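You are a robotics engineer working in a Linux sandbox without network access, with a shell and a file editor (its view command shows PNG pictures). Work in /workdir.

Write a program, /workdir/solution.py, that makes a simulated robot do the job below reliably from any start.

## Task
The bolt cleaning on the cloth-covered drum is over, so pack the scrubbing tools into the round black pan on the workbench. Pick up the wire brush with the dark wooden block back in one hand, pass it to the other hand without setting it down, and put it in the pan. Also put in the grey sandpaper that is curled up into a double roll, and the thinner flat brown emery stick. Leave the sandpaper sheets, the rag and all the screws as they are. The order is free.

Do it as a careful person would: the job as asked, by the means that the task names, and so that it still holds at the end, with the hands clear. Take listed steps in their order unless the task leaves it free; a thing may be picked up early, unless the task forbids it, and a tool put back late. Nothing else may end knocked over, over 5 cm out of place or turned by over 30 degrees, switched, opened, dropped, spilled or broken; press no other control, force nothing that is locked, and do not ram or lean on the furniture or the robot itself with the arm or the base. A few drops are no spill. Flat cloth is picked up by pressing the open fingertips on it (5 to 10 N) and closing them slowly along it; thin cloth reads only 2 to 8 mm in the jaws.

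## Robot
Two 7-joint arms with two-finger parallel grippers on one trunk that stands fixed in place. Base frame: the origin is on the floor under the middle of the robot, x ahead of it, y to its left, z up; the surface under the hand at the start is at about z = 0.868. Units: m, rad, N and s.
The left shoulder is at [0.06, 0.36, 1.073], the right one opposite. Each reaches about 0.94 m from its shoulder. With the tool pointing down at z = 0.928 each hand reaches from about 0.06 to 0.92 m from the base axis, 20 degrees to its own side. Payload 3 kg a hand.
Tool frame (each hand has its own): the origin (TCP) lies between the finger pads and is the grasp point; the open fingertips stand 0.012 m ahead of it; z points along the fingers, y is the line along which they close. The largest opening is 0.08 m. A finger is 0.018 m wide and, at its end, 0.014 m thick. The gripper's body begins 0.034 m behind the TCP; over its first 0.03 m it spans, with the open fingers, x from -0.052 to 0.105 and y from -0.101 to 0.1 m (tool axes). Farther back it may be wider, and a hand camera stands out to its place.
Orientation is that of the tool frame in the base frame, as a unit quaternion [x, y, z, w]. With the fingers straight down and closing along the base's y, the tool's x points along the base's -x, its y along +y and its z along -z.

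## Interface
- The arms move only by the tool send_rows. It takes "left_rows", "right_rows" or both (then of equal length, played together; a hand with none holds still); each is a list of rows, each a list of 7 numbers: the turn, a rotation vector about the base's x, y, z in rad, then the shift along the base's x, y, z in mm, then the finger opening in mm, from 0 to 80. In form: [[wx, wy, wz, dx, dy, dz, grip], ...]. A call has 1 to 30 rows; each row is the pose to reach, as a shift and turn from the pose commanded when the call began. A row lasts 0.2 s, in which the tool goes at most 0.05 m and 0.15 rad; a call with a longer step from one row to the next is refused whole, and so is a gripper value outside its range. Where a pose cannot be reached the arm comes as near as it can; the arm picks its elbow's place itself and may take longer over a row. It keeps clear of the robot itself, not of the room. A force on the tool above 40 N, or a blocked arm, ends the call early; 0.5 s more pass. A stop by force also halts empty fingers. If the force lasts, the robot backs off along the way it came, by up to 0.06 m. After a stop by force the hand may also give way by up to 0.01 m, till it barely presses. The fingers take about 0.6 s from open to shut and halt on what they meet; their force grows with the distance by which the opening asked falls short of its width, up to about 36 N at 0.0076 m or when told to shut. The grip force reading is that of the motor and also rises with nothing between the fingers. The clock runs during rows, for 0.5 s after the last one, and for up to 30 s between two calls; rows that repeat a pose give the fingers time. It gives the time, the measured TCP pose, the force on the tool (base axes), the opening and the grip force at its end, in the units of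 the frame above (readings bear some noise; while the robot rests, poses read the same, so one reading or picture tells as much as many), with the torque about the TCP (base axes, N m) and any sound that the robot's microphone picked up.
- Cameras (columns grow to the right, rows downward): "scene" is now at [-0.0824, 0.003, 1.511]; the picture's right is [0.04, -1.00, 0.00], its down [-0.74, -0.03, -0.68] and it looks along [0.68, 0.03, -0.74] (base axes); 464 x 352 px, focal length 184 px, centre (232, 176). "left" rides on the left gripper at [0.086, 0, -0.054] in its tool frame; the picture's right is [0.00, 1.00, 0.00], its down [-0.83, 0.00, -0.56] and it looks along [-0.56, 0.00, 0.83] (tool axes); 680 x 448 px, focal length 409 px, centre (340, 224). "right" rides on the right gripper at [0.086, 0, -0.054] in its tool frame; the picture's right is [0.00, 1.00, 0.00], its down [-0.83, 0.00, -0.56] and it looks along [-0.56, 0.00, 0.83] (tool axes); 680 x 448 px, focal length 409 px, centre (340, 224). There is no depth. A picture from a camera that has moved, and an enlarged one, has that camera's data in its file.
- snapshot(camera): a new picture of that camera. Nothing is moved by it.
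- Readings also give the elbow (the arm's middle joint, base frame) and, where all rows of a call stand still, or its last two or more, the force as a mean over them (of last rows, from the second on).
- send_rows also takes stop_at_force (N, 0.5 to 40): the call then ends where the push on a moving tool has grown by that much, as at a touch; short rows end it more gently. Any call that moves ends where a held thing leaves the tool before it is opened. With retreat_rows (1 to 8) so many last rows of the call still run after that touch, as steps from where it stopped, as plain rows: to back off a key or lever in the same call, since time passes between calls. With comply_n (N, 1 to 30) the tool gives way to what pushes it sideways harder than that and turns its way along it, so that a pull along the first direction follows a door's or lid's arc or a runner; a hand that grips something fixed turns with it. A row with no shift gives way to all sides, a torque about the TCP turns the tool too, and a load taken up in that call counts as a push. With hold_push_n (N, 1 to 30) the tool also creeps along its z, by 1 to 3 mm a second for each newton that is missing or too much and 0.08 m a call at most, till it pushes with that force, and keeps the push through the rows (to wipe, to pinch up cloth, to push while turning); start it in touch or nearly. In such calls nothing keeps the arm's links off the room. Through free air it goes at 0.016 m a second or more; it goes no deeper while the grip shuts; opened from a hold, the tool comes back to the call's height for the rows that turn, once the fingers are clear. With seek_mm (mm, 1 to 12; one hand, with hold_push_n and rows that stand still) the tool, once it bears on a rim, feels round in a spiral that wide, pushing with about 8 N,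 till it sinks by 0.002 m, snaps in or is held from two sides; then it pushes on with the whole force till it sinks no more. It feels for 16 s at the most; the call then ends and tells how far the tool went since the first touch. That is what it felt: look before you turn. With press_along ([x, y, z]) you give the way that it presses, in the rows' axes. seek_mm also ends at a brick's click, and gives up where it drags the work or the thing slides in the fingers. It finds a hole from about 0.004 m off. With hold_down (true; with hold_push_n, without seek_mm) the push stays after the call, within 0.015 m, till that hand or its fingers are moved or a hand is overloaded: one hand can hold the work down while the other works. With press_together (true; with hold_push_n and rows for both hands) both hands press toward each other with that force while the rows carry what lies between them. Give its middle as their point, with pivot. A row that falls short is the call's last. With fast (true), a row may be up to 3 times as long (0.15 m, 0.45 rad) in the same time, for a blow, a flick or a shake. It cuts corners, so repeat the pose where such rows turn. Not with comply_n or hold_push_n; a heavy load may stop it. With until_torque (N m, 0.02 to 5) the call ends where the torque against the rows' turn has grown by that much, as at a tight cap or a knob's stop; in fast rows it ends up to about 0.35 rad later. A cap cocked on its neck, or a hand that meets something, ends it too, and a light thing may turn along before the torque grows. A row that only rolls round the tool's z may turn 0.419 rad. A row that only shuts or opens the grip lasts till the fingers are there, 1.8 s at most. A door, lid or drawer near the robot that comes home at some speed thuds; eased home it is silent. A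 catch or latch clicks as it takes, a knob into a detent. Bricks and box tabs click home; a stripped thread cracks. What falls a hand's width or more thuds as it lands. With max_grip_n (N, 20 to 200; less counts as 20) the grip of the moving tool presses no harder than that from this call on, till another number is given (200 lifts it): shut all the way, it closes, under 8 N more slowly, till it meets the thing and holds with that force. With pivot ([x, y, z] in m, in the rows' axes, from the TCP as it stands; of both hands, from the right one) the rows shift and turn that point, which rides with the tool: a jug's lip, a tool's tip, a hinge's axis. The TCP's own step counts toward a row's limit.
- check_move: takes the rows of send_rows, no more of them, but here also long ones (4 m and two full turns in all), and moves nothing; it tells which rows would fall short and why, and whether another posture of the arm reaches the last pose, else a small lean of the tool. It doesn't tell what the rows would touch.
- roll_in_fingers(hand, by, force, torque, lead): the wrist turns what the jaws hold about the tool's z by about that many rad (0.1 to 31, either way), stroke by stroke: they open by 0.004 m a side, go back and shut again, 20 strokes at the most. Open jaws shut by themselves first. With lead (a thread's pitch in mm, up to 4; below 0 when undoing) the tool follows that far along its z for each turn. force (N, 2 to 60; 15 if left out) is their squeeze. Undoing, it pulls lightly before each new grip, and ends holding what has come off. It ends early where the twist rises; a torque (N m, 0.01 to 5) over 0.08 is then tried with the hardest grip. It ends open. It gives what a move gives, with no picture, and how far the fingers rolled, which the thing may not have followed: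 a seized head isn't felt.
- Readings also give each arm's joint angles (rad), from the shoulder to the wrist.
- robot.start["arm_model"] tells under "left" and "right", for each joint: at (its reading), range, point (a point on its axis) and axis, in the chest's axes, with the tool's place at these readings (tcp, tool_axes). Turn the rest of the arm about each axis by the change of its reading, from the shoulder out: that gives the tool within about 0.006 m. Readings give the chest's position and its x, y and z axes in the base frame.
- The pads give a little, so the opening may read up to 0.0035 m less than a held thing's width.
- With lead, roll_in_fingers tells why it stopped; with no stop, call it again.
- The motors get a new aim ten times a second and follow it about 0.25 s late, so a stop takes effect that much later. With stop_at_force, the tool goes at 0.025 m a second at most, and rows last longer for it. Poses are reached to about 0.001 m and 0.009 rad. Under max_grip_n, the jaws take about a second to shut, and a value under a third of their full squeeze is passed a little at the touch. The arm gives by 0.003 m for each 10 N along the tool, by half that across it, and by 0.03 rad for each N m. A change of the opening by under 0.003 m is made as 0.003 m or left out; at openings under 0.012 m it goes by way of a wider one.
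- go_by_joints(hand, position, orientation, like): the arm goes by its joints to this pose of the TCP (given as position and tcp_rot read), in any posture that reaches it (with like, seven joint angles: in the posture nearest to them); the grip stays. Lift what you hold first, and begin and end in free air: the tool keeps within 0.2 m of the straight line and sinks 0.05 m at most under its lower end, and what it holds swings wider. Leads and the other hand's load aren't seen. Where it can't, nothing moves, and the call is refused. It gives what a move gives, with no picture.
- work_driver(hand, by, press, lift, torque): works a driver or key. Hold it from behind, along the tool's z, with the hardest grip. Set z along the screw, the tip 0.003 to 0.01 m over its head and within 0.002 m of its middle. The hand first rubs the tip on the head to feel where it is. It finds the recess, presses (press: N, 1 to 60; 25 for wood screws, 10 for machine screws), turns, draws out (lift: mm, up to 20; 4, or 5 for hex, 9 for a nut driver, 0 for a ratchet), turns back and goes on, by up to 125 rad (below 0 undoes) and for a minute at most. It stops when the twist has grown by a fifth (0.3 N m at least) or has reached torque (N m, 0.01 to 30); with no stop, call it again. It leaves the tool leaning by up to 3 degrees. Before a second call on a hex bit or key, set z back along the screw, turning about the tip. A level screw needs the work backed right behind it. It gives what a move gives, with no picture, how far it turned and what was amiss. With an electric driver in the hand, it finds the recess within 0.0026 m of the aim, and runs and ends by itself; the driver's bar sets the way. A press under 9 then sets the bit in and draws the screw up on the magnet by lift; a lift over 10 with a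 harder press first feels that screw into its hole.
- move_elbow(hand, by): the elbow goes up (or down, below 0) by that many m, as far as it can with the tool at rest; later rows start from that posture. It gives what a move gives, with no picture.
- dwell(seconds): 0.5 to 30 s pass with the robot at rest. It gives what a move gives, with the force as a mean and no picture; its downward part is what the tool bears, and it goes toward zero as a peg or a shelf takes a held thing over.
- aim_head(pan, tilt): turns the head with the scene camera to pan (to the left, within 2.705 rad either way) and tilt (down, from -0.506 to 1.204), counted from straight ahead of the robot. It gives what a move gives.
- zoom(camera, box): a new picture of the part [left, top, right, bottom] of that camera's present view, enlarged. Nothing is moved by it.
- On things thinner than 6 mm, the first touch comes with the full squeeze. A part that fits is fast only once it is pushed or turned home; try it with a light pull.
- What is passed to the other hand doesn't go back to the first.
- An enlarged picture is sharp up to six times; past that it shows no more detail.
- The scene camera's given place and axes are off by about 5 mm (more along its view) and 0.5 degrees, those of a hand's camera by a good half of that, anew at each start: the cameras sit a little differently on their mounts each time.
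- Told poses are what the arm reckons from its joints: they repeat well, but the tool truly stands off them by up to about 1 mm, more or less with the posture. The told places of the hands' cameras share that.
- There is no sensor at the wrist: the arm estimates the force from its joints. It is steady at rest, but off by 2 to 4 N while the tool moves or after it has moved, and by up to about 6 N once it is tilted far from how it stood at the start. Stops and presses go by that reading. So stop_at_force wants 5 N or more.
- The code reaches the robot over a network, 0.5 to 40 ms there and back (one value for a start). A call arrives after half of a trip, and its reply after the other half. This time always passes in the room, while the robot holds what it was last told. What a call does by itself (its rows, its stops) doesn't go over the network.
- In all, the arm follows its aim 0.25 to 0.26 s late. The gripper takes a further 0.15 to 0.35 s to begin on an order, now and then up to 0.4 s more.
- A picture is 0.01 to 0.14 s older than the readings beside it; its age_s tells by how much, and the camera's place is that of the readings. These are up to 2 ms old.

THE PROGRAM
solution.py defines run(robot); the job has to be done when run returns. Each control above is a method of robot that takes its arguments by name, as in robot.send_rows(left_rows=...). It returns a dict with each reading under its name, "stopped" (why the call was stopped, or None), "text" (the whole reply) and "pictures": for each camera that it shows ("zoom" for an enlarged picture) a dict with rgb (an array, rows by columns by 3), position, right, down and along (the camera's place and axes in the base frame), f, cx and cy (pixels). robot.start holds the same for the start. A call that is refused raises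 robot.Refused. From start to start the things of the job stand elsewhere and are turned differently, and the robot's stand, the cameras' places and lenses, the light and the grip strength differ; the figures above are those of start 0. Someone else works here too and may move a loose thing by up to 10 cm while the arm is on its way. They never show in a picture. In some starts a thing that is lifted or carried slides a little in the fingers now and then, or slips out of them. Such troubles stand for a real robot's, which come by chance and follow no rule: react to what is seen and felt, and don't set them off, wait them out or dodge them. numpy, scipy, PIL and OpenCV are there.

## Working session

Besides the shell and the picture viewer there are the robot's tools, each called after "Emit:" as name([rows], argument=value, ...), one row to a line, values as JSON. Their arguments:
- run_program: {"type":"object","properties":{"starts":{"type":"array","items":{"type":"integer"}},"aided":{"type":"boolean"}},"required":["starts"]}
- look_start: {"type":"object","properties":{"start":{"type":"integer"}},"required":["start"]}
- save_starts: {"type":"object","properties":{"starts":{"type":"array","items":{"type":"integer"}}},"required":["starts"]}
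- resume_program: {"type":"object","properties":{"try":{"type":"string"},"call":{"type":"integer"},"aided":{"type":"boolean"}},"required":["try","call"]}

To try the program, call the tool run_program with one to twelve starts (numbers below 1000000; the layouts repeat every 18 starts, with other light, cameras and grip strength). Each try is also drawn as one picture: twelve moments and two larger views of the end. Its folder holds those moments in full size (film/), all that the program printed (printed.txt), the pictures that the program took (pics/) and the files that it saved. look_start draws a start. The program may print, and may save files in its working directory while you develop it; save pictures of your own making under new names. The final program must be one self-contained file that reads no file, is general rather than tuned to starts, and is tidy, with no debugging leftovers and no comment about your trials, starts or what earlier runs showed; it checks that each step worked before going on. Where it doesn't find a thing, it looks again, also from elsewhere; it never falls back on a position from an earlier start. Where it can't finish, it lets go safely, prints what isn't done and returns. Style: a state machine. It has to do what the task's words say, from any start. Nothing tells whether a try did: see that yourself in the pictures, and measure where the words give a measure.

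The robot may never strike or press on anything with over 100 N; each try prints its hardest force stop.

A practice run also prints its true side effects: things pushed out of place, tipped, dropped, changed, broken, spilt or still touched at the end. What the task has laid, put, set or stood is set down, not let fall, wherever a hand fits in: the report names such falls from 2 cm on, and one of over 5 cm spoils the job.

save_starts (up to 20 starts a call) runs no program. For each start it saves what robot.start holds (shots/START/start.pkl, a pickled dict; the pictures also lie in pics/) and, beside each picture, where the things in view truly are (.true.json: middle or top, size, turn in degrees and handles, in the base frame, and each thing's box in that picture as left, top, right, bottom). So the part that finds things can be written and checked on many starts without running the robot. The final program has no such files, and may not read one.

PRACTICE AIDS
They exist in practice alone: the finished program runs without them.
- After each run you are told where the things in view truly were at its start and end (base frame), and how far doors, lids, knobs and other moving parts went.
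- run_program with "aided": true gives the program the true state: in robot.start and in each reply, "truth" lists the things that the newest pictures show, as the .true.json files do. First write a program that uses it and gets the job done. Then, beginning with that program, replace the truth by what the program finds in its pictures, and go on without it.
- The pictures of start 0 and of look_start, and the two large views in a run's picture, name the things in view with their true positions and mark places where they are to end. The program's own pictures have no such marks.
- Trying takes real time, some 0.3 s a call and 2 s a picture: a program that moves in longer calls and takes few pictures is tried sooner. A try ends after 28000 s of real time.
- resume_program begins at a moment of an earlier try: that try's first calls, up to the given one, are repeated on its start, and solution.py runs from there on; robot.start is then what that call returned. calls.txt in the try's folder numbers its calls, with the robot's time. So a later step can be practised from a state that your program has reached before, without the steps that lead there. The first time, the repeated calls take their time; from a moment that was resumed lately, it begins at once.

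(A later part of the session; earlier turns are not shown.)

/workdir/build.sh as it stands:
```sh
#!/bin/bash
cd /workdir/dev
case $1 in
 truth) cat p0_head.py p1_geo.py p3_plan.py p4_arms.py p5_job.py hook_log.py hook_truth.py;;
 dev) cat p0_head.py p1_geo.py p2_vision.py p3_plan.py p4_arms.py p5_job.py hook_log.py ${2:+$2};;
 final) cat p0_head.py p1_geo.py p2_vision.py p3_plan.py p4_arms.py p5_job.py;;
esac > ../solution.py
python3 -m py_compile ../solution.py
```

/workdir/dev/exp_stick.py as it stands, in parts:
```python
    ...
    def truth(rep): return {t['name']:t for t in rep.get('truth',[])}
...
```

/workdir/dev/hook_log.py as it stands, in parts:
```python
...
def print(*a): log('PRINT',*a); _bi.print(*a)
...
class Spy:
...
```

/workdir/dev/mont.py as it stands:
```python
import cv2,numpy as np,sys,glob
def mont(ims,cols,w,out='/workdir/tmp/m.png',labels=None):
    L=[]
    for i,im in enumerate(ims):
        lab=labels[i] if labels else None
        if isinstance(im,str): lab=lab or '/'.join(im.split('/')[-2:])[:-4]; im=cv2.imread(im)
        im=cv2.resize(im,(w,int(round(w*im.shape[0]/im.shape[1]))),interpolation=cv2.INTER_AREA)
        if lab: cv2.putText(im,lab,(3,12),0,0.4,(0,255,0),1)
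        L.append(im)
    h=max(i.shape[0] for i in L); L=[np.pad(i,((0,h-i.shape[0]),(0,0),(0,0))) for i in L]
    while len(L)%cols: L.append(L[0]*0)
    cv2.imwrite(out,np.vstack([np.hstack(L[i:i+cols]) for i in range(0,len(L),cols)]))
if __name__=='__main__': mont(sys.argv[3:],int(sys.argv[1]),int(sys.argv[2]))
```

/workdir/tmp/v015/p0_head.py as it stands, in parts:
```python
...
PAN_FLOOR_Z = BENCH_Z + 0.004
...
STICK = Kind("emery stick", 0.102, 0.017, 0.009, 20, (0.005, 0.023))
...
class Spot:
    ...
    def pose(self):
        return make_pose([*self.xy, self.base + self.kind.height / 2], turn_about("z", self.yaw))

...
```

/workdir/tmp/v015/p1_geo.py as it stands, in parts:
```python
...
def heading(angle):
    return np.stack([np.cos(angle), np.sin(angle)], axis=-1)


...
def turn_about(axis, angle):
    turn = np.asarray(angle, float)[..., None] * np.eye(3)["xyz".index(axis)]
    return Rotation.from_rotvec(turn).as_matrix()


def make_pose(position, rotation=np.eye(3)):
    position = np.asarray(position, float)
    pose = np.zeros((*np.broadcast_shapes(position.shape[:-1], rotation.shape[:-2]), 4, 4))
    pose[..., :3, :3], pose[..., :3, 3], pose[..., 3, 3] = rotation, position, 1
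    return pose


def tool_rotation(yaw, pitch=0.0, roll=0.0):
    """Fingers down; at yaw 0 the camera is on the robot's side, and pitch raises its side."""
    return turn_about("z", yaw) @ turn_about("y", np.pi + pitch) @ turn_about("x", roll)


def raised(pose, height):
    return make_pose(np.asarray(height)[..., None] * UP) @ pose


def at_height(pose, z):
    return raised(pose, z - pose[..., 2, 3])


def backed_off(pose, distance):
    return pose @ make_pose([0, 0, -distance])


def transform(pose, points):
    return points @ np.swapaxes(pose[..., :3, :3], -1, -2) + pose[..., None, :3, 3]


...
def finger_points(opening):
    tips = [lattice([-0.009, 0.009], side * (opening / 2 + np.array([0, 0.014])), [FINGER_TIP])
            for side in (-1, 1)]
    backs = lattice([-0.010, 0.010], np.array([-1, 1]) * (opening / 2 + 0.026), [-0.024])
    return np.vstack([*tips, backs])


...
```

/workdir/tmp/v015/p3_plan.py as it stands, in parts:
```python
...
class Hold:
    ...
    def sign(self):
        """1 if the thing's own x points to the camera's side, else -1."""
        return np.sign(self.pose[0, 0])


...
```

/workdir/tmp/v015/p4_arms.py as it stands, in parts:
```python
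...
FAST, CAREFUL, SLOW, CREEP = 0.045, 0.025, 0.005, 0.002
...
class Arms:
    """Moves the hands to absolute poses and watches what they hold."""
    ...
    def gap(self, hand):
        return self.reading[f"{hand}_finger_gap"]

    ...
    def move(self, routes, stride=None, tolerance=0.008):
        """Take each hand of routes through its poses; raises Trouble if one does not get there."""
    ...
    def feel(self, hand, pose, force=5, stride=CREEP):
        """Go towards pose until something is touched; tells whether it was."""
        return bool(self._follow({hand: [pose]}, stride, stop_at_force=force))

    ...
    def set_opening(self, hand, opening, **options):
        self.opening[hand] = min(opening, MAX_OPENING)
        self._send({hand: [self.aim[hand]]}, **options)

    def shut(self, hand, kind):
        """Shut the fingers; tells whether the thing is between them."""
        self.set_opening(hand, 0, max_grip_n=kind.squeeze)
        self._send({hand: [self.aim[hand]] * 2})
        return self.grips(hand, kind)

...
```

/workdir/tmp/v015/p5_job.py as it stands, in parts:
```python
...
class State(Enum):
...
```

View /workdir/tmp/m.png

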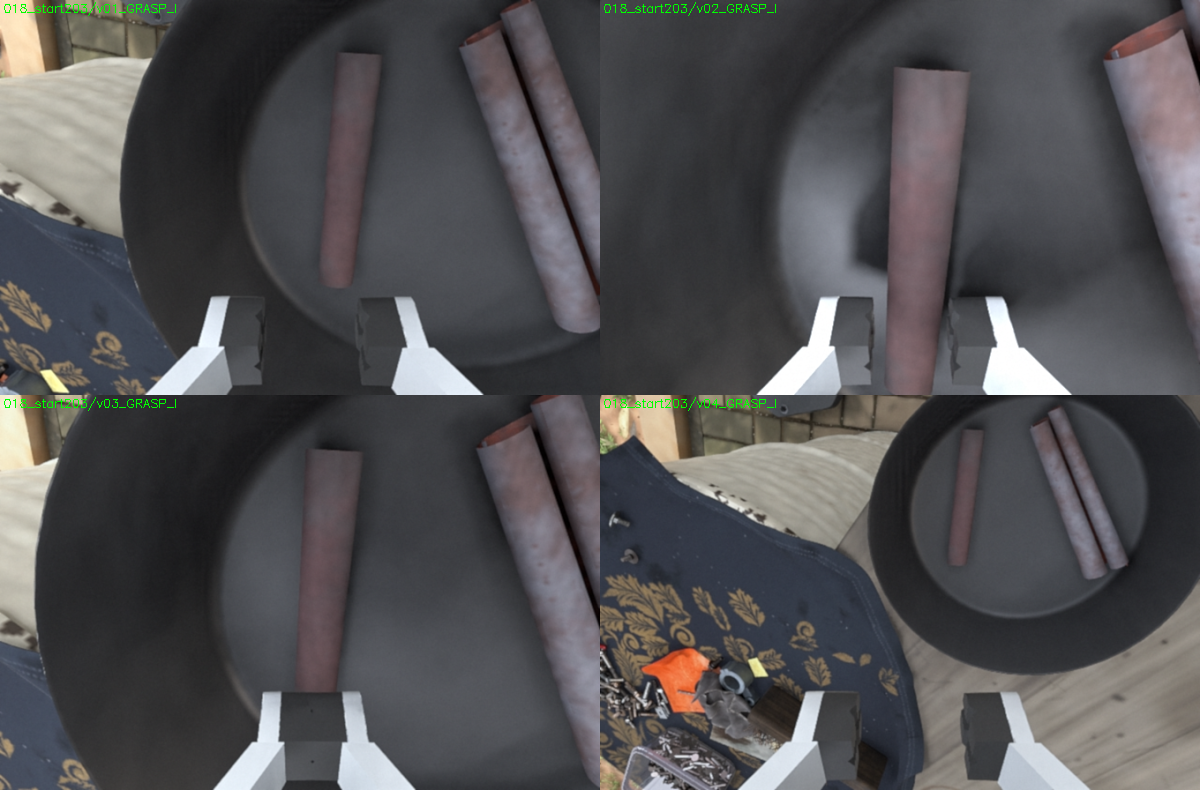

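```bash
cd /workdir && cat > dev/exp_lean.py <<'EOF'

def run(robot):
    spy=Spy(robot)
    class J: kind=STICK
    job=J(); arms=job.arms=Arms(spy); spy.job=job; spy.state=State.GRASP
    h='left'
    yaw=np.radians(130-180)
    pan=np.array([0.678,0.207]); c=np.array([0.643,0.192])
    n=heading(yaw+np.pi/2); n=n*np.sign(n@(pan-c)); d=n@(pan-c)
    for s in(1,-1):
        R=tool_rotation(yaw,np.radians(0),s*np.radians(21))
        if R[:2,2]@n<0: break
    F=finger_points(0.08)@R.T; low=F[F[:,2]<F[:,2].min()+0.001].mean(0)
    P=make_pose(np.array([*(c-n*0.014),PAN_FLOOR_Z+0.003])-low,R)
    arms.move({h:[at_height(P,1.0),raised(P,0.06)]},CAREFUL)
    print(arms.feel(h,P,stride=SLOW),arms.pose(h)[:3,3],P[:3,3])
    spy.snapshot(camera=h)
    Q=make_pose([*(n*(d-0.01)),0])@P
    print(arms.feel(h,Q,stride=SLOW),arms.pose(h)[:3,3])
    spy.snapshot(camera=h)
    arms.move({h:[backed_off(Q,0.07)]},CAREFUL)
    spy.snapshot(camera=h)
    pan=np.array(spy.truth['black drain pan']['centre'][:2])
    P=make_pose([*pan,PAN_FLOOR_Z+0.0155],tool_rotation(yaw,np.radians(8)))
    arms.move({h:[at_height(P,0.97)]},CAREFUL)
    print(arms.feel(h,P,force=8,stride=SLOW),arms.pose(h)[:3,3],P[:3,3])
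    print(arms.shut(h,STICK),arms.gap(h))
    spy.snapshot(camera=h)
    low=arms.aim[h]
    arms.move({h:[raised(low,0.08)]},2*SLOW)
    spy.snapshot(camera=h)
    print(arms.gap(h),spy.truth['rolled emery stick'])
    arms.feel(h,raised(low,0.001),stride=SLOW)
    arms.set_opening(h,0.03)
    arms.move({h:[at_height(P,1.1)]},CAREFUL)
    spy.snapshot(camera=h)
EOF
./build.sh dev exp_lean.py
```

```text
(no output)
```

Emit:
resume_program(try="015_start203", call=43, aided=true)

```text
start 203: the program ran to its end; ended at 105 s after 18 calls; force stops 0; side effects: emery stick was dropped, not set down; rolled emery stick was let fall 11 cm into its place; picture: runs/019_start203/film.png
truly, at the start (base frame, m): wire brush middle [0.727, -0.128, 0.893], turned 12.0 degrees; black drain pan middle [0.677, 0.207, 0.901], turned 180.0 degrees; curled sandpaper roll middle [0.574, -0.029, 0.878], turned 87.0 degrees; rolled emery stick middle [0.698, -0.021, 0.874], turned -175.0 degrees; grey polishing rag middle [0.622, -0.197, 0.881], its own corners [[0.644, -0.253, 0.871], [0.675, -0.172, 0.875], [0.57, -0.185, 0.873], [0.597, -0.239, 0.878]], 99% lying open; orange fine sandpaper middle [0.565, -0.22, 0.872], its own corners [[0.614, -0.246, 0.869], [0.589, -0.165, 0.869], [0.527, -0.175, 0.888], [0.571, -0.303, 0.872]], 100% lying open; flange bolt middle [0.572, -0.157, 0.874], turned 172.0 degrees; threaded rod middle [0.606, -0.215, 0.871], turned 29.0 degrees; printed cover cloth middle [0.582, -0.235, 0.87], its own corners [[0.832, -0.411, 0.868], [0.783, -0.009, 0.869], [0.318, -0.083, 0.825], [0.423, -0.492, 0.834]], 95% lying open; cast alloy bracket middle [0.613, -0.154, 0.878], turned 154.0 degrees; hex bolt middle [0.546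, -0.285, 0.872], turned 45.0 degrees; long bolt middle [0.538, -0.292, 0.872], turned -143.0 degrees; pan head screw middle [0.558, -0.306, 0.872], turned 51.0 degrees; hex bolt middle [0.525, -0.301, 0.873], turned -168.0 degrees; pan head screw middle [0.538, -0.321, 0.875], turned 105.0 degrees; yellow paper scrap middle [0.612, -0.121, 0.869], its own corners [[0.618, -0.135, 0.869], [0.628, -0.12, 0.869], [0.604, -0.109, 0.869], [0.598, -0.122, 0.869]], 100% lying open
truly, at the end (base frame, m): wire brush middle [0.727, -0.128, 0.893], turned 12.0 degrees; black drain pan middle [0.679, 0.207, 0.901], turned 180.0 degrees; curled sandpaper roll middle [0.662, 0.223, 0.88], turned 160.0 degrees; rolled emery stick middle [0.653, 0.194, 0.877], turned 148.0 degrees; grease tin lid middle [0.605, 0.417, 0.889], turned 96.0 degrees; square screw tub middle [0.648, -0.377, 0.898], turned 101.0 degrees; nylon chain guide middle [0.71, 0.417, 0.877], turned 176.0 degrees; grease tin middle [0.605, 0.417, 0.878], turned 96.0 degrees; flange bolt middle [0.533, -0.397, 0.873], turned 45.0 degrees; pan head screw middle [0.521, -0.367, 0.875], turned 34.0 degrees; pan head screw middle [0.547, -0.346, 0.872], turned 137.0 degrees; long bolt middle [0.524, -0.354, 0.873], turned 21.0 degrees; pan head screw middle [0.528, -0.34, 0.875], turned -166.0 degrees; pan head screw middle [0.543, -0.328, 0.872], turned 163.0 degrees; clip nut middle [0.559, -0.325, 0.871], turned 144.0 degrees; long bolt middle [0.517, -0.329, 0.872], turned -93.0 degrees
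False [0.597  0.1531 0.9062] [0.59695083 0.15336015 0.90555483]
False [0.6173 0.1705 0.9056]
True [0.6785 0.2066 0.9006] [0.678  0.207  0.8875]
False 0.0
0.0 {'name': 'rolled emery stick', 'centre': [0.653, 0.194, 0.877], 'size': [0.102, 0.017, 0.009], 'yaw': 148.0, 'tilt': 0, 'foot_top_z': [0.872, 0.881]}
```

```bash
cd /workdir && cat runs/019_start203/log.txt | sed 's/q \[[^]]*\]//' | cut -c1-170 | head -26; python3 dev/mont.py 3 480 runs/019_start203/v0*.png
```

```text
  #1 t80.0 l n13 [0.5963, 0.1524, 0.9652]  F [-0.7, 0.0, 1.0] gap 0.08 0.1 
  #2 t83.0 l n12 [0.597, 0.1531, 0.9062]  F [-0.7, 0.6, 1.7] gap 0.08 0.1 
PRINT False [0.597  0.1531 0.9062] [0.59695083 0.15336015 0.90555483]
  #3 PIC v01_GRASP_l
  #4 t84.7 l n6 [0.6173, 0.1705, 0.9056]  F [-1.1, -1.2, 0.9] gap 0.08 0.0 
   MOVED rolled emery stick [0.643, 0.192, 0.877] 130.0 -> [0.661, 0.207, 0.877] 129.0 tilt 0
PRINT False [0.6173 0.1705 0.9056]
  #5 PIC v02_GRASP_l
  #6 t85.9 l n3 [0.6361, 0.1869, 0.9714]  F [-1.3, -0.2, 0.7] gap 0.08 0.1 
  #7 PIC v03_GRASP_l
  #8 t87.3 l n4 [0.6776, 0.207, 0.9699]  F [0.3, 0.1, -0.5] gap 0.08 0.1 
  #9 t91.2 l n17 [0.6785, 0.2066, 0.9006]  F [0.2, 0.1, 0.4] gap 0.08 0.1 STOP stopped in row 17 (left hand): the force on the tool changed by as much as was asked; the c
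PRINT True [0.6785 0.2066 0.9006] [0.678  0.207  0.8875]
  #10 t94.9 l n1 [0.6781, 0.2066, 0.9009]  F [-0.5, 0.9, 0.8] gap 0.0 24.8 
   MOVED curled sandpaper roll [0.693, 0.25, 0.88] 163.0 -> [0.662, 0.223, 0.88] 160.0 tilt 0
   MOVED rolled emery stick [0.662, 0.207, 0.877] 130.0 -> [0.653, 0.194, 0.877] 148.0 tilt 0
  #11 t95.8 l n2 [0.6781, 0.2066, 0.901]  F [-0.7, 0.6, 0.6] gap 0.0 24.8 
PRINT False 0.0
  #12 PIC v04_GRASP_l
  #13 t98.0 l n8 [0.6781, 0.2069, 0.9804]  F [-1.1, -0.9, -1.4] gap 0.0 24.6 
  #14 PIC v05_GRASP_l
PRINT 0.0 {'name': 'rolled emery stick', 'centre': [0.653, 0.194, 0.877], 'size': [0.102, 0.017, 0.009], 'yaw': 148.0, 'tilt': 0, 'foot_top_z': [0.872, 0.881]}
  #15 t101.8 l n16 [0.6778, 0.2063, 0.9017]  F [0.5, 0.9, 1.6] gap 0.0 24.8 
  #16 t102.9 l n1 [0.6778, 0.2063, 0.9016]  F [0.6, 0.9, 1.5] gap 0.0301 0.0 
  #17 t105.0 l n8 [0.6782, 0.2072, 1.1]  F [-0.5, 1.7, -0.9] gap 0.0301 0.0 
  #18 PIC v06_GRASP_l
```

View /workdir/tmp/m.png

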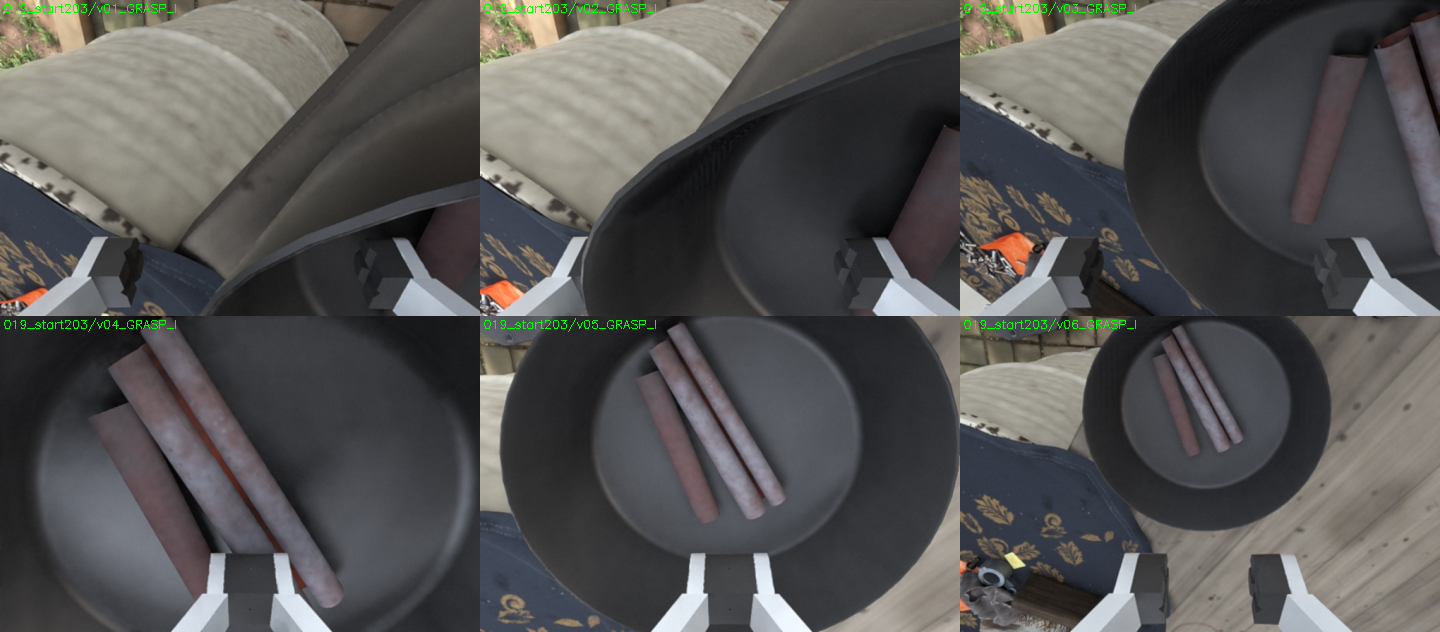

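```bash
cd /workdir && sed -i 's/n\*(d-0.01)/n*(d+0.002)/; s/^    arms.move({h:\[at_height(P,0.97)\]},CAREFUL)/    arms.set_opening(h,0.03); arms.move({h:[at_height(P,0.97)]},CAREFUL)/; s/tool_rotation(yaw,np.radians(8)))/tool_rotation(yaw+0.2,np.radians(8)))/' dev/exp_lean.py && ./build.sh dev exp_lean.py
```

```text
(no output)
```

Emit:
resume_program(try="015_start203", call=43, aided=true)

```text
start 203: the program ran to its end; ended at 107 s after 19 calls; force stops 0; side effects: none; picture: runs/020_start203/film.png
truly, at the start (base frame, m): wire brush middle [0.727, -0.128, 0.893], turned 12.0 degrees; black drain pan middle [0.677, 0.207, 0.901], turned 180.0 degrees; curled sandpaper roll middle [0.574, -0.029, 0.878], turned 87.0 degrees; rolled emery stick middle [0.698, -0.021, 0.874], turned -175.0 degrees; grey polishing rag middle [0.622, -0.197, 0.881], its own corners [[0.644, -0.253, 0.871], [0.675, -0.172, 0.875], [0.57, -0.185, 0.873], [0.597, -0.239, 0.878]], 99% lying open; orange fine sandpaper middle [0.565, -0.22, 0.872], its own corners [[0.614, -0.246, 0.869], [0.589, -0.165, 0.869], [0.527, -0.175, 0.888], [0.571, -0.303, 0.872]], 100% lying open; flange bolt middle [0.572, -0.157, 0.874], turned 172.0 degrees; threaded rod middle [0.606, -0.215, 0.871], turned 29.0 degrees; printed cover cloth middle [0.582, -0.235, 0.87], its own corners [[0.832, -0.411, 0.868], [0.783, -0.009, 0.869], [0.318, -0.083, 0.825], [0.423, -0.492, 0.834]], 95% lying open; cast alloy bracket middle [0.613, -0.154, 0.878], turned 154.0 degrees; hex bolt middle [0.546, -0.285, 0.872], turned 45.0 degrees; long bolt middle [0.538, -0.292, 0.872], turned -143.0 degrees; pan head screw middle [0.558, -0.306, 0.872], turned 51.0 degrees;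 hex bolt middle [0.525, -0.301, 0.873], turned -168.0 degrees; pan head screw middle [0.538, -0.321, 0.875], turned 105.0 degrees; yellow paper scrap middle [0.612, -0.121, 0.869], its own corners [[0.618, -0.135, 0.869], [0.628, -0.12, 0.869], [0.604, -0.109, 0.869], [0.598, -0.122, 0.869]], 100% lying open
truly, at the end (base frame, m): wire brush middle [0.727, -0.128, 0.893], turned 12.0 degrees; black drain pan middle [0.688, 0.214, 0.901], turned 179.0 degrees; curled sandpaper roll middle [0.702, 0.257, 0.881], turned 163.0 degrees; rolled emery stick middle [0.674, 0.216, 0.877], turned 129.0 degrees; grease tin lid middle [0.605, 0.417, 0.889], turned 96.0 degrees; nylon chain guide middle [0.71, 0.417, 0.877], turned 176.0 degrees; grease tin middle [0.605, 0.417, 0.878], turned 96.0 degrees; square screw tub middle [0.648, -0.377, 0.898], turned 101.0 degrees; flange bolt middle [0.533, -0.397, 0.873], turned 45.0 degrees; pan head screw middle [0.521, -0.367, 0.875], turned 34.0 degrees; pan head screw middle [0.547, -0.346, 0.872], turned 137.0 degrees; long bolt middle [0.524, -0.354, 0.873], turned 21.0 degrees; pan head screw middle [0.528, -0.34, 0.875], turned -166.0 degrees; pan head screw middle [0.543, -0.328, 0.872], turned 163.0 degrees; clip nut middle [0.559, -0.325, 0.871], turned 144.0 degrees; long bolt middle [0.517, -0.329, 0.872], turned -93.0 degrees
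False [0.597  0.1531 0.9062] [0.59695083 0.15336015 0.90555483]
False [0.626  0.178  0.9065]
True [0.6875 0.2151 0.8947] [0.687  0.215  0.8875]
False 0.0
0.0 {'name': 'rolled emery stick', 'centre': [0.674, 0.216, 0.877], 'size': [0.102, 0.017, 0.009], 'yaw': 129.0, 'tilt': 0, 'foot_top_z': [0.872, 0.881]}
```

```bash
cd /workdir && cat runs/020_start203/log.txt | sed 's/q \[[^]]*\]//' | cut -c1-150 | head -22; cat dev/data.py; cat dev/tplan.py
```

```text
  #1 t80.0 l n13 [0.5963, 0.1524, 0.9652]  F [-0.7, 0.0, 1.0] gap 0.08 0.1 
  #2 t83.0 l n12 [0.597, 0.1531, 0.9062]  F [-0.7, 0.6, 1.7] gap 0.08 0.1 
PRINT False [0.597  0.1531 0.9062] [0.59695083 0.15336015 0.90555483]
  #3 PIC v01_GRASP_l
  #4 t85.1 l n8 [0.626, 0.178, 0.9065]  F [-0.1, -1.0, 1.0] gap 0.08 0.0 
   MOVED black drain pan [0.678, 0.207, 0.901] 180.0 -> [0.683, 0.212, 0.901] 179.0 tilt 0
   MOVED curled sandpaper roll [0.693, 0.25, 0.881] 163.0 -> [0.698, 0.254, 0.881] 163.0 tilt 0
   MOVED rolled emery stick [0.643, 0.192, 0.877] 130.0 -> [0.67, 0.214, 0.877] 129.0 tilt 0
PRINT False [0.626  0.178  0.9065]
  #5 PIC v02_GRASP_l
  #6 t86.3 l n3 [0.6453, 0.1943, 0.9708]  F [-0.5, -0.3, 1.0] gap 0.08 0.1 
   MOVED black drain pan [0.683, 0.212, 0.901] 179.0 -> [0.687, 0.215, 0.901] 180.0 tilt 0
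   MOVED curled sandpaper roll [0.698, 0.254, 0.881] 163.0 -> [0.702, 0.257, 0.881] 163.0 tilt 0
   MOVED rolled emery stick [0.67, 0.214, 0.877] 129.0 -> [0.674, 0.217, 0.877] 129.0 tilt 0
  #7 PIC v03_GRASP_l
  #8 t89.1 l n1 [0.645, 0.1941, 0.9713]  F [-0.7, -0.4, 0.3] gap 0.0298 0.1 
  #9 t90.6 l n5 [0.6871, 0.2144, 0.9704]  F [-1.5, -1.1, 0.4] gap 0.0298 0.1 
  #10 t94.7 l n17 [0.6875, 0.2151, 0.8947]  F [-2.0, 1.2, 2.0] gap 0.0298 0.0 STOP stopped in row 17 (left hand): the force on the tool changed by as 
PRINT True [0.6875 0.2151 0.8947] [0.687  0.215  0.8875]
  #11 t96.4 l n1 [0.6875, 0.215, 0.8947]  F [-2.3, 0.7, 1.5] gap 0.0 22.2 
  #12 t97.3 l n2 [0.6875, 0.215, 0.8947]  F [-2.5, 0.6, 1.5] gap 0.0 22.1 
PRINT False 0.0
import glob,pickle,cv2,numpy as np,os,sys
sys.path.insert(0,'/workdir/dev')
def parts(*names):
    g={}
    exec(compile(''.join(open(f'/workdir/dev/{n}.py').read() for n in names),'parts','exec'),sys.modules['__main__'].__dict__)
N={'roll':'curled sandpaper roll','stick':'rolled emery stick','brush':'wire brush','pan':'black drain pan'}
def files(pat='*',runs=('004','005','011')):
    return [f for r in runs for f in sorted(glob.glob(f'/workdir/runs/{r}_start*/v{pat}.pkl')) if not ('005_start0/' in f and int(os.path.basename(f)[1:3])>8)]
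def load(f):
    d=pickle.load(open(f,'rb')); d['pic']['rgb']=cv2.imread(f[:-3]+'png')[...,::-1].copy(); d['name']=f[14:-4]; return d
def shots(hands=('left','right')):
    import json
    for s in sorted(int(x) for x in os.listdir('/workdir/shots')):
        st=pickle.load(open(f'/workdir/shots/{s}/start.pkl','rb')); T={}
        for c in('scene','left','right'):
            for t in json.load(open(f'/workdir/shots/{s}/pics/000_{c}.true.json'))['things']:
                if t['name'] in N.values(): T[t['name']]=dict(t,fresh=True)
        for h in hands: yield dict(pic=st['pictures'][h],hand=h,truth=T,reading=st,holds={},kind=None,name=f's{s}/v00_START_{h[0]}')
_cams={}
def mkview(d):
    G=sys.modules['__main__']; h=d['hand']
    def tg(x): return G.make_pose(x['reading'][h+'_position'],G.Rotation.from_quat(x['reading'][h+'_tcp_rot']).as_matrix()),x['reading'][h+'_finger_gap']
    run=d['name'].split('/')[0]
    if (run,h) not in _cams:
        d0=d if run[0]=='s' else load(sorted(glob.glob(f'/workdir/runs/{run}/v*_{h[0]}.pkl'))[0])
        _cams[run,h]=G.HandCamera(d0['pic'],*tg(d0))
    tool,gap=tg(d); v=_cams[run,h].view(d['pic'],tool,gap); d['tool']=tool
    if h in d['holds']:
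        name,pose,b=d['holds'][h]; kind=[k for k in G.KINDS if k.name==name][0]
        for _,s in G.PARTS[kind]: v.hide(G.transform(tool@pose,s*[1,b or 1,1]),14)
    return v
import json,time,sys
exec(''.join(open(f'dev/{n}.py').read() for n in ('p0_head','p1_geo','p3_plan')))
NAMES={ROLL:'curled sandpaper roll',STICK:'rolled emery stick',BRUSH:'wire brush'}
def load(s):
    T={}
    for c in ['scene','left','right']:
        for t in json.load(open(f'shots/{s}/pics/000_{c}.true.json'))['things']: T[t['name']]=t
    sp={k:Spot(k,np.array(T[n]['centre'][:2]),np.radians(T[n]['yaw']),CLOTH_Z,-1 if k is BRUSH else 0) for k,n in NAMES.items()}
    return Scene(np.array(T['black drain pan']['centre'][:2]),sp)
def sim(sc):
    out=[];ok=True
    for k in KINDS:
        g=plan_grasp(sc.spots[k],sc,HANDS,k is BRUSH)
        if g is None: out.append(f'{k.name[:5]} NONE'); ok=False; continue
        h=g.hold; rel=np.linalg.inv(sc.spots[k].pose)@g.pose
        skew=np.degrees(wrap(np.arctan2(rel[1,1],rel[0,1])-np.pi/2,np.pi))
        s=f'{h.hand[0]} q7 {posture(h.hand,g.pose)[1]:.1f} a{h.sign*h.along*1000:+.0f} p{np.degrees(h.pitch):.0f} sk{skew:.0f} l{np.degrees(np.arcsin(g.pose[2,1])):.0f}'
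        if k is BRUSH:
            h,_=plan_receiving(h,sc,{}); s+=f' >a{h.sign*h.along*1000:+.0f} p{np.degrees(h.pitch):.0f}'
        pl=plan_placing(h,sc); T=pl.pose@h.pose
        s+=f' r{np.degrees(np.arcsin(pl.pose[2,1])):.0f} fall{(T[2,3]-PAN_FLOOR_Z-k.height/2)*1000:.0f} gap{pl.floor_gap*1000:.0f} c{g.cost:.0f}'
        sc.spots[k]=Spot(k,T[:2,3],np.arctan2(T[1,0],T[0,0]),PAN_FLOOR_Z,h.bristles)
        out.append(s)
    return ok,' | '.join(out)
if __name__=='__main__':
    for s in range(18):
        t=time.time(); print(s,sim(load(s))[1],f'{time.time()-t:.1f}s')
```

```bash
cd /workdir && cat > dev/exp_lean.py <<'EOF'

def run(robot):
    spy=Spy(robot)
    class J: kind=STICK
    job=J(); arms=job.arms=Arms(spy); spy.job=job; spy.state=State.GRASP
    h='left'; arms.opening[h]=0.024
    for lean,D,pitch,dx in [(0,0,0,0),(0,0,4,0),(0,0.004,4,0.005),(0,0,15,0),(3,0.005,4,0),(5,0.008,4,0),(5,0.008,4,0.007),(7,0.012,4,0),(9,0.016,4,0),(9,0.022,4,0),(9,0.016,15,0)]:
        pan=np.array(spy.truth['black drain pan']['centre'][:2])
        R=turn_about('x',np.radians(lean))@tool_rotation(0.0,np.radians(pitch))
        P=make_pose([*(pan+[dx-0.04*np.sin(np.radians(pitch)),D]),0.92],R)
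        arms.move({h:[at_height(P,max(arms.aim[h][2,3]-0.1,0.92)),P]},CAREFUL)
        t=arms.feel(h,at_height(P,0.882),force=8)
        F=transform(arms.pose(h),finger_points(0.024))[:8,2]-PAN_FLOOR_Z; G=transform(arms.pose(h),finger_points(0.017))[[4,6,0,2],2]-PAN_FLOOR_Z
        spy.snapshot(camera=h)
        print(lean,D,pitch,dx,t,'lowest %.1f'%(F.min()*1000),'inner tips',np.round(G*1000,1),'pan moved',np.round((spy.truth['black drain pan']['centre'][:2]-pan)*1000))
        arms.move({h:[P]},2*SLOW)
    arms.move({h:[at_height(P,1.1)]},CAREFUL)
EOF
./build.sh dev exp_lean.py
```

```text
(no output)
```

Emit:
run_program(starts=[203], aided=true)

```text
start 203: the program ran to its end; ended at 76 s after 45 calls; force stops 1, the hardest at 40 N; side effects: none; picture: runs/021_start203/film.png
truly, at the start (base frame, m): wire brush middle [0.727, -0.128, 0.893], turned 12.0 degrees; black drain pan middle [0.677, 0.207, 0.901], turned 180.0 degrees; curled sandpaper roll middle [0.574, -0.029, 0.878], turned 87.0 degrees; rolled emery stick middle [0.698, -0.021, 0.874], turned -175.0 degrees; grey polishing rag middle [0.622, -0.197, 0.881], its own corners [[0.644, -0.253, 0.871], [0.675, -0.172, 0.875], [0.57, -0.185, 0.873], [0.597, -0.239, 0.878]], 99% lying open; orange fine sandpaper middle [0.565, -0.22, 0.872], its own corners [[0.614, -0.246, 0.869], [0.589, -0.165, 0.869], [0.527, -0.175, 0.888], [0.571, -0.303, 0.872]], 100% lying open; flange bolt middle [0.572, -0.157, 0.874], turned 172.0 degrees; threaded rod middle [0.606, -0.215, 0.871], turned 29.0 degrees; printed cover cloth middle [0.582, -0.235, 0.87], its own corners [[0.832, -0.411, 0.868], [0.783, -0.009, 0.869], [0.318, -0.083, 0.825], [0.423, -0.492, 0.834]],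 95% lying open; cast alloy bracket middle [0.613, -0.154, 0.878], turned 154.0 degrees; hex bolt middle [0.546, -0.285, 0.872], turned 45.0 degrees; long bolt middle [0.538, -0.292, 0.872], turned -143.0 degrees; pan head screw middle [0.558, -0.306, 0.872], turned 51.0 degrees; hex bolt middle [0.525, -0.301, 0.873], turned -168.0 degrees; pan head screw middle [0.538, -0.321, 0.875], turned 105.0 degrees; yellow paper scrap middle [0.612, -0.121, 0.869], its own corners [[0.618, -0.135, 0.869], [0.628, -0.12, 0.869], [0.604, -0.109, 0.869], [0.598, -0.122, 0.869]], 100% lying open
truly, at the end (base frame, m): wire brush middle [0.727, -0.128, 0.893], turned 12.0 degrees; black drain pan middle [0.682, 0.213, 0.901], turned 180.0 degrees; curled sandpaper roll middle [0.574, -0.029, 0.878], turned 87.0 degrees; rolled emery stick middle [0.698, -0.021, 0.874], turned -175.0 degrees; grey polishing rag middle [0.622, -0.197, 0.881], its own corners [[0.644, -0.253, 0.871], [0.675, -0.172, 0.875], [0.57, -0.185, 0.873], [0.597, -0.239, 0.878]], 99% lying open; orange fine sandpaper middle [0.565, -0.22, 0.872], its own corners [[0.614, -0.246, 0.869], [0.589, -0.165, 0.869], [0.527, -0.175, 0.888], [0.571, -0.303, 0.872]], 100% lying open; flange bolt middle [0.572, -0.157, 0.874], turned 172.0 degrees; threaded rod middle [0.606, -0.215, 0.871], turned 29.0 degrees; printed cover cloth middle [0.582, -0.235, 0.87], its own corners [[0.832, -0.411, 0.868], [0.783, -0.009, 0.869], [0.318, -0.083, 0.825], [0.423, -0.492, 0.834]], 95% lying open; cast alloy bracket middle [0.613, -0.154, 0.878], turned 154.0 degrees; grease tin lid middle [0.605, 0.417, 0.889], turned 96.0 degrees; hex bolt middle [0.546, -0.285, 0.872], turned 45.0 degrees; long bolt middle [0.538, -0.292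, 0.872], turned -143.0 degrees; grease tin middle [0.605, 0.417, 0.878], turned 96.0 degrees; pan head screw middle [0.558, -0.306, 0.872], turned 51.0 degrees; nylon chain guide middle [0.71, 0.417, 0.877], turned 176.0 degrees
0 0 0 0 True lowest 7.9 inner tips [7.9 7.9 7.9 7.9] pan moved [1. 0.]
0 0 4 0 True lowest 8.0 inner tips [8.  9.4 8.1 9.4] pan moved [0. 0.]
0 0.004 4 0.005 True lowest 7.4 inner tips [7.7 8.9 7.5 8.8] pan moved [1. 4.]
0 0 15 0 True lowest 9.7 inner tips [ 9.7 14.4  9.8 14.5] pan moved [0. 0.]
3 0.005 4 0 True lowest 3.9 inner tips [5.8 7.  4.9 6.1] pan moved [1. 1.]
5 0.008 4 0 True lowest 1.6 inner tips [4.7 6.  3.2 4.5] pan moved [0. 1.]
5 0.008 4 0.007 True lowest 0.9 inner tips [4.3 5.5 2.6 3.9] pan moved [1. 0.]
7 0.012 4 0 True lowest 0.5 inner tips [4.9 6.1 2.7 4. ] pan moved [0. 1.]
9 0.016 4 0 True lowest -0.0 inner tips [5.1 6.3 2.6 3.8] pan moved [0. 0.]
9 0.022 4 0 True lowest 0.2 inner tips [5.4 6.7 2.9 4.1] pan moved [1. 0.]
9 0.016 15 0 True lowest 0.1 inner tips [ 5.6 10.2  2.9  7.5] pan moved [ 0. -1.]
```

```bash
cd /workdir && grep -h PANCHECK runs/015*/log.txt | paste - - - ; python3 dev/mont.py 4 400 $(ls runs/015_start20[1245]/v*SET_DOWN*.png)
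```

```text
    PANCHECK 1.00 0.18 [0. 2.]	    PANCHECK 0.50 0.17 [ 0. -2.]	    PANCHECK 0.93 0.25 [2. 2.]
    PANCHECK 0.99 0.20 [-4. -2.]	    PANCHECK 1.00 0.20 [0. 2.]	    PANCHECK 1.00 0.23 [-2.  0.]
    PANCHECK 1.00 0.19 [-2.  4.]	    PANCHECK 1.00 0.22 [ 4. -2.]	    PANCHECK 1.00 0.20 [2. 2.]
    PANCHECK 0.97 0.20 [-2.  0.]	    PANCHECK 1.00 0.27 [0. 2.]	    PANCHECK 0.99 0.18 [-2.  2.]
    PANCHECK 0.99 0.18 [0. 0.]	    PANCHECK 1.00 0.20 [ 0. -2.]	    PANCHECK 0.99 0.14 [ 2. -2.]
    PANCHECK 1.00 0.18 [2. 2.]	    PANCHECK 0.98 0.31 [0. 2.]	    PANCHECK 1.00 0.16 [ 0. -2.]
    PANCHECK 0.87 0.20 [-4. -2.]	    PANCHECK 0.96 0.28 [ 0. -2.]	    PANCHECK 0.99 0.18 [0. 2.]
    PANCHECK 1.00 0.17 [ 4. -2.]	    PANCHECK 1.00 0.21 [4. 0.]	
```

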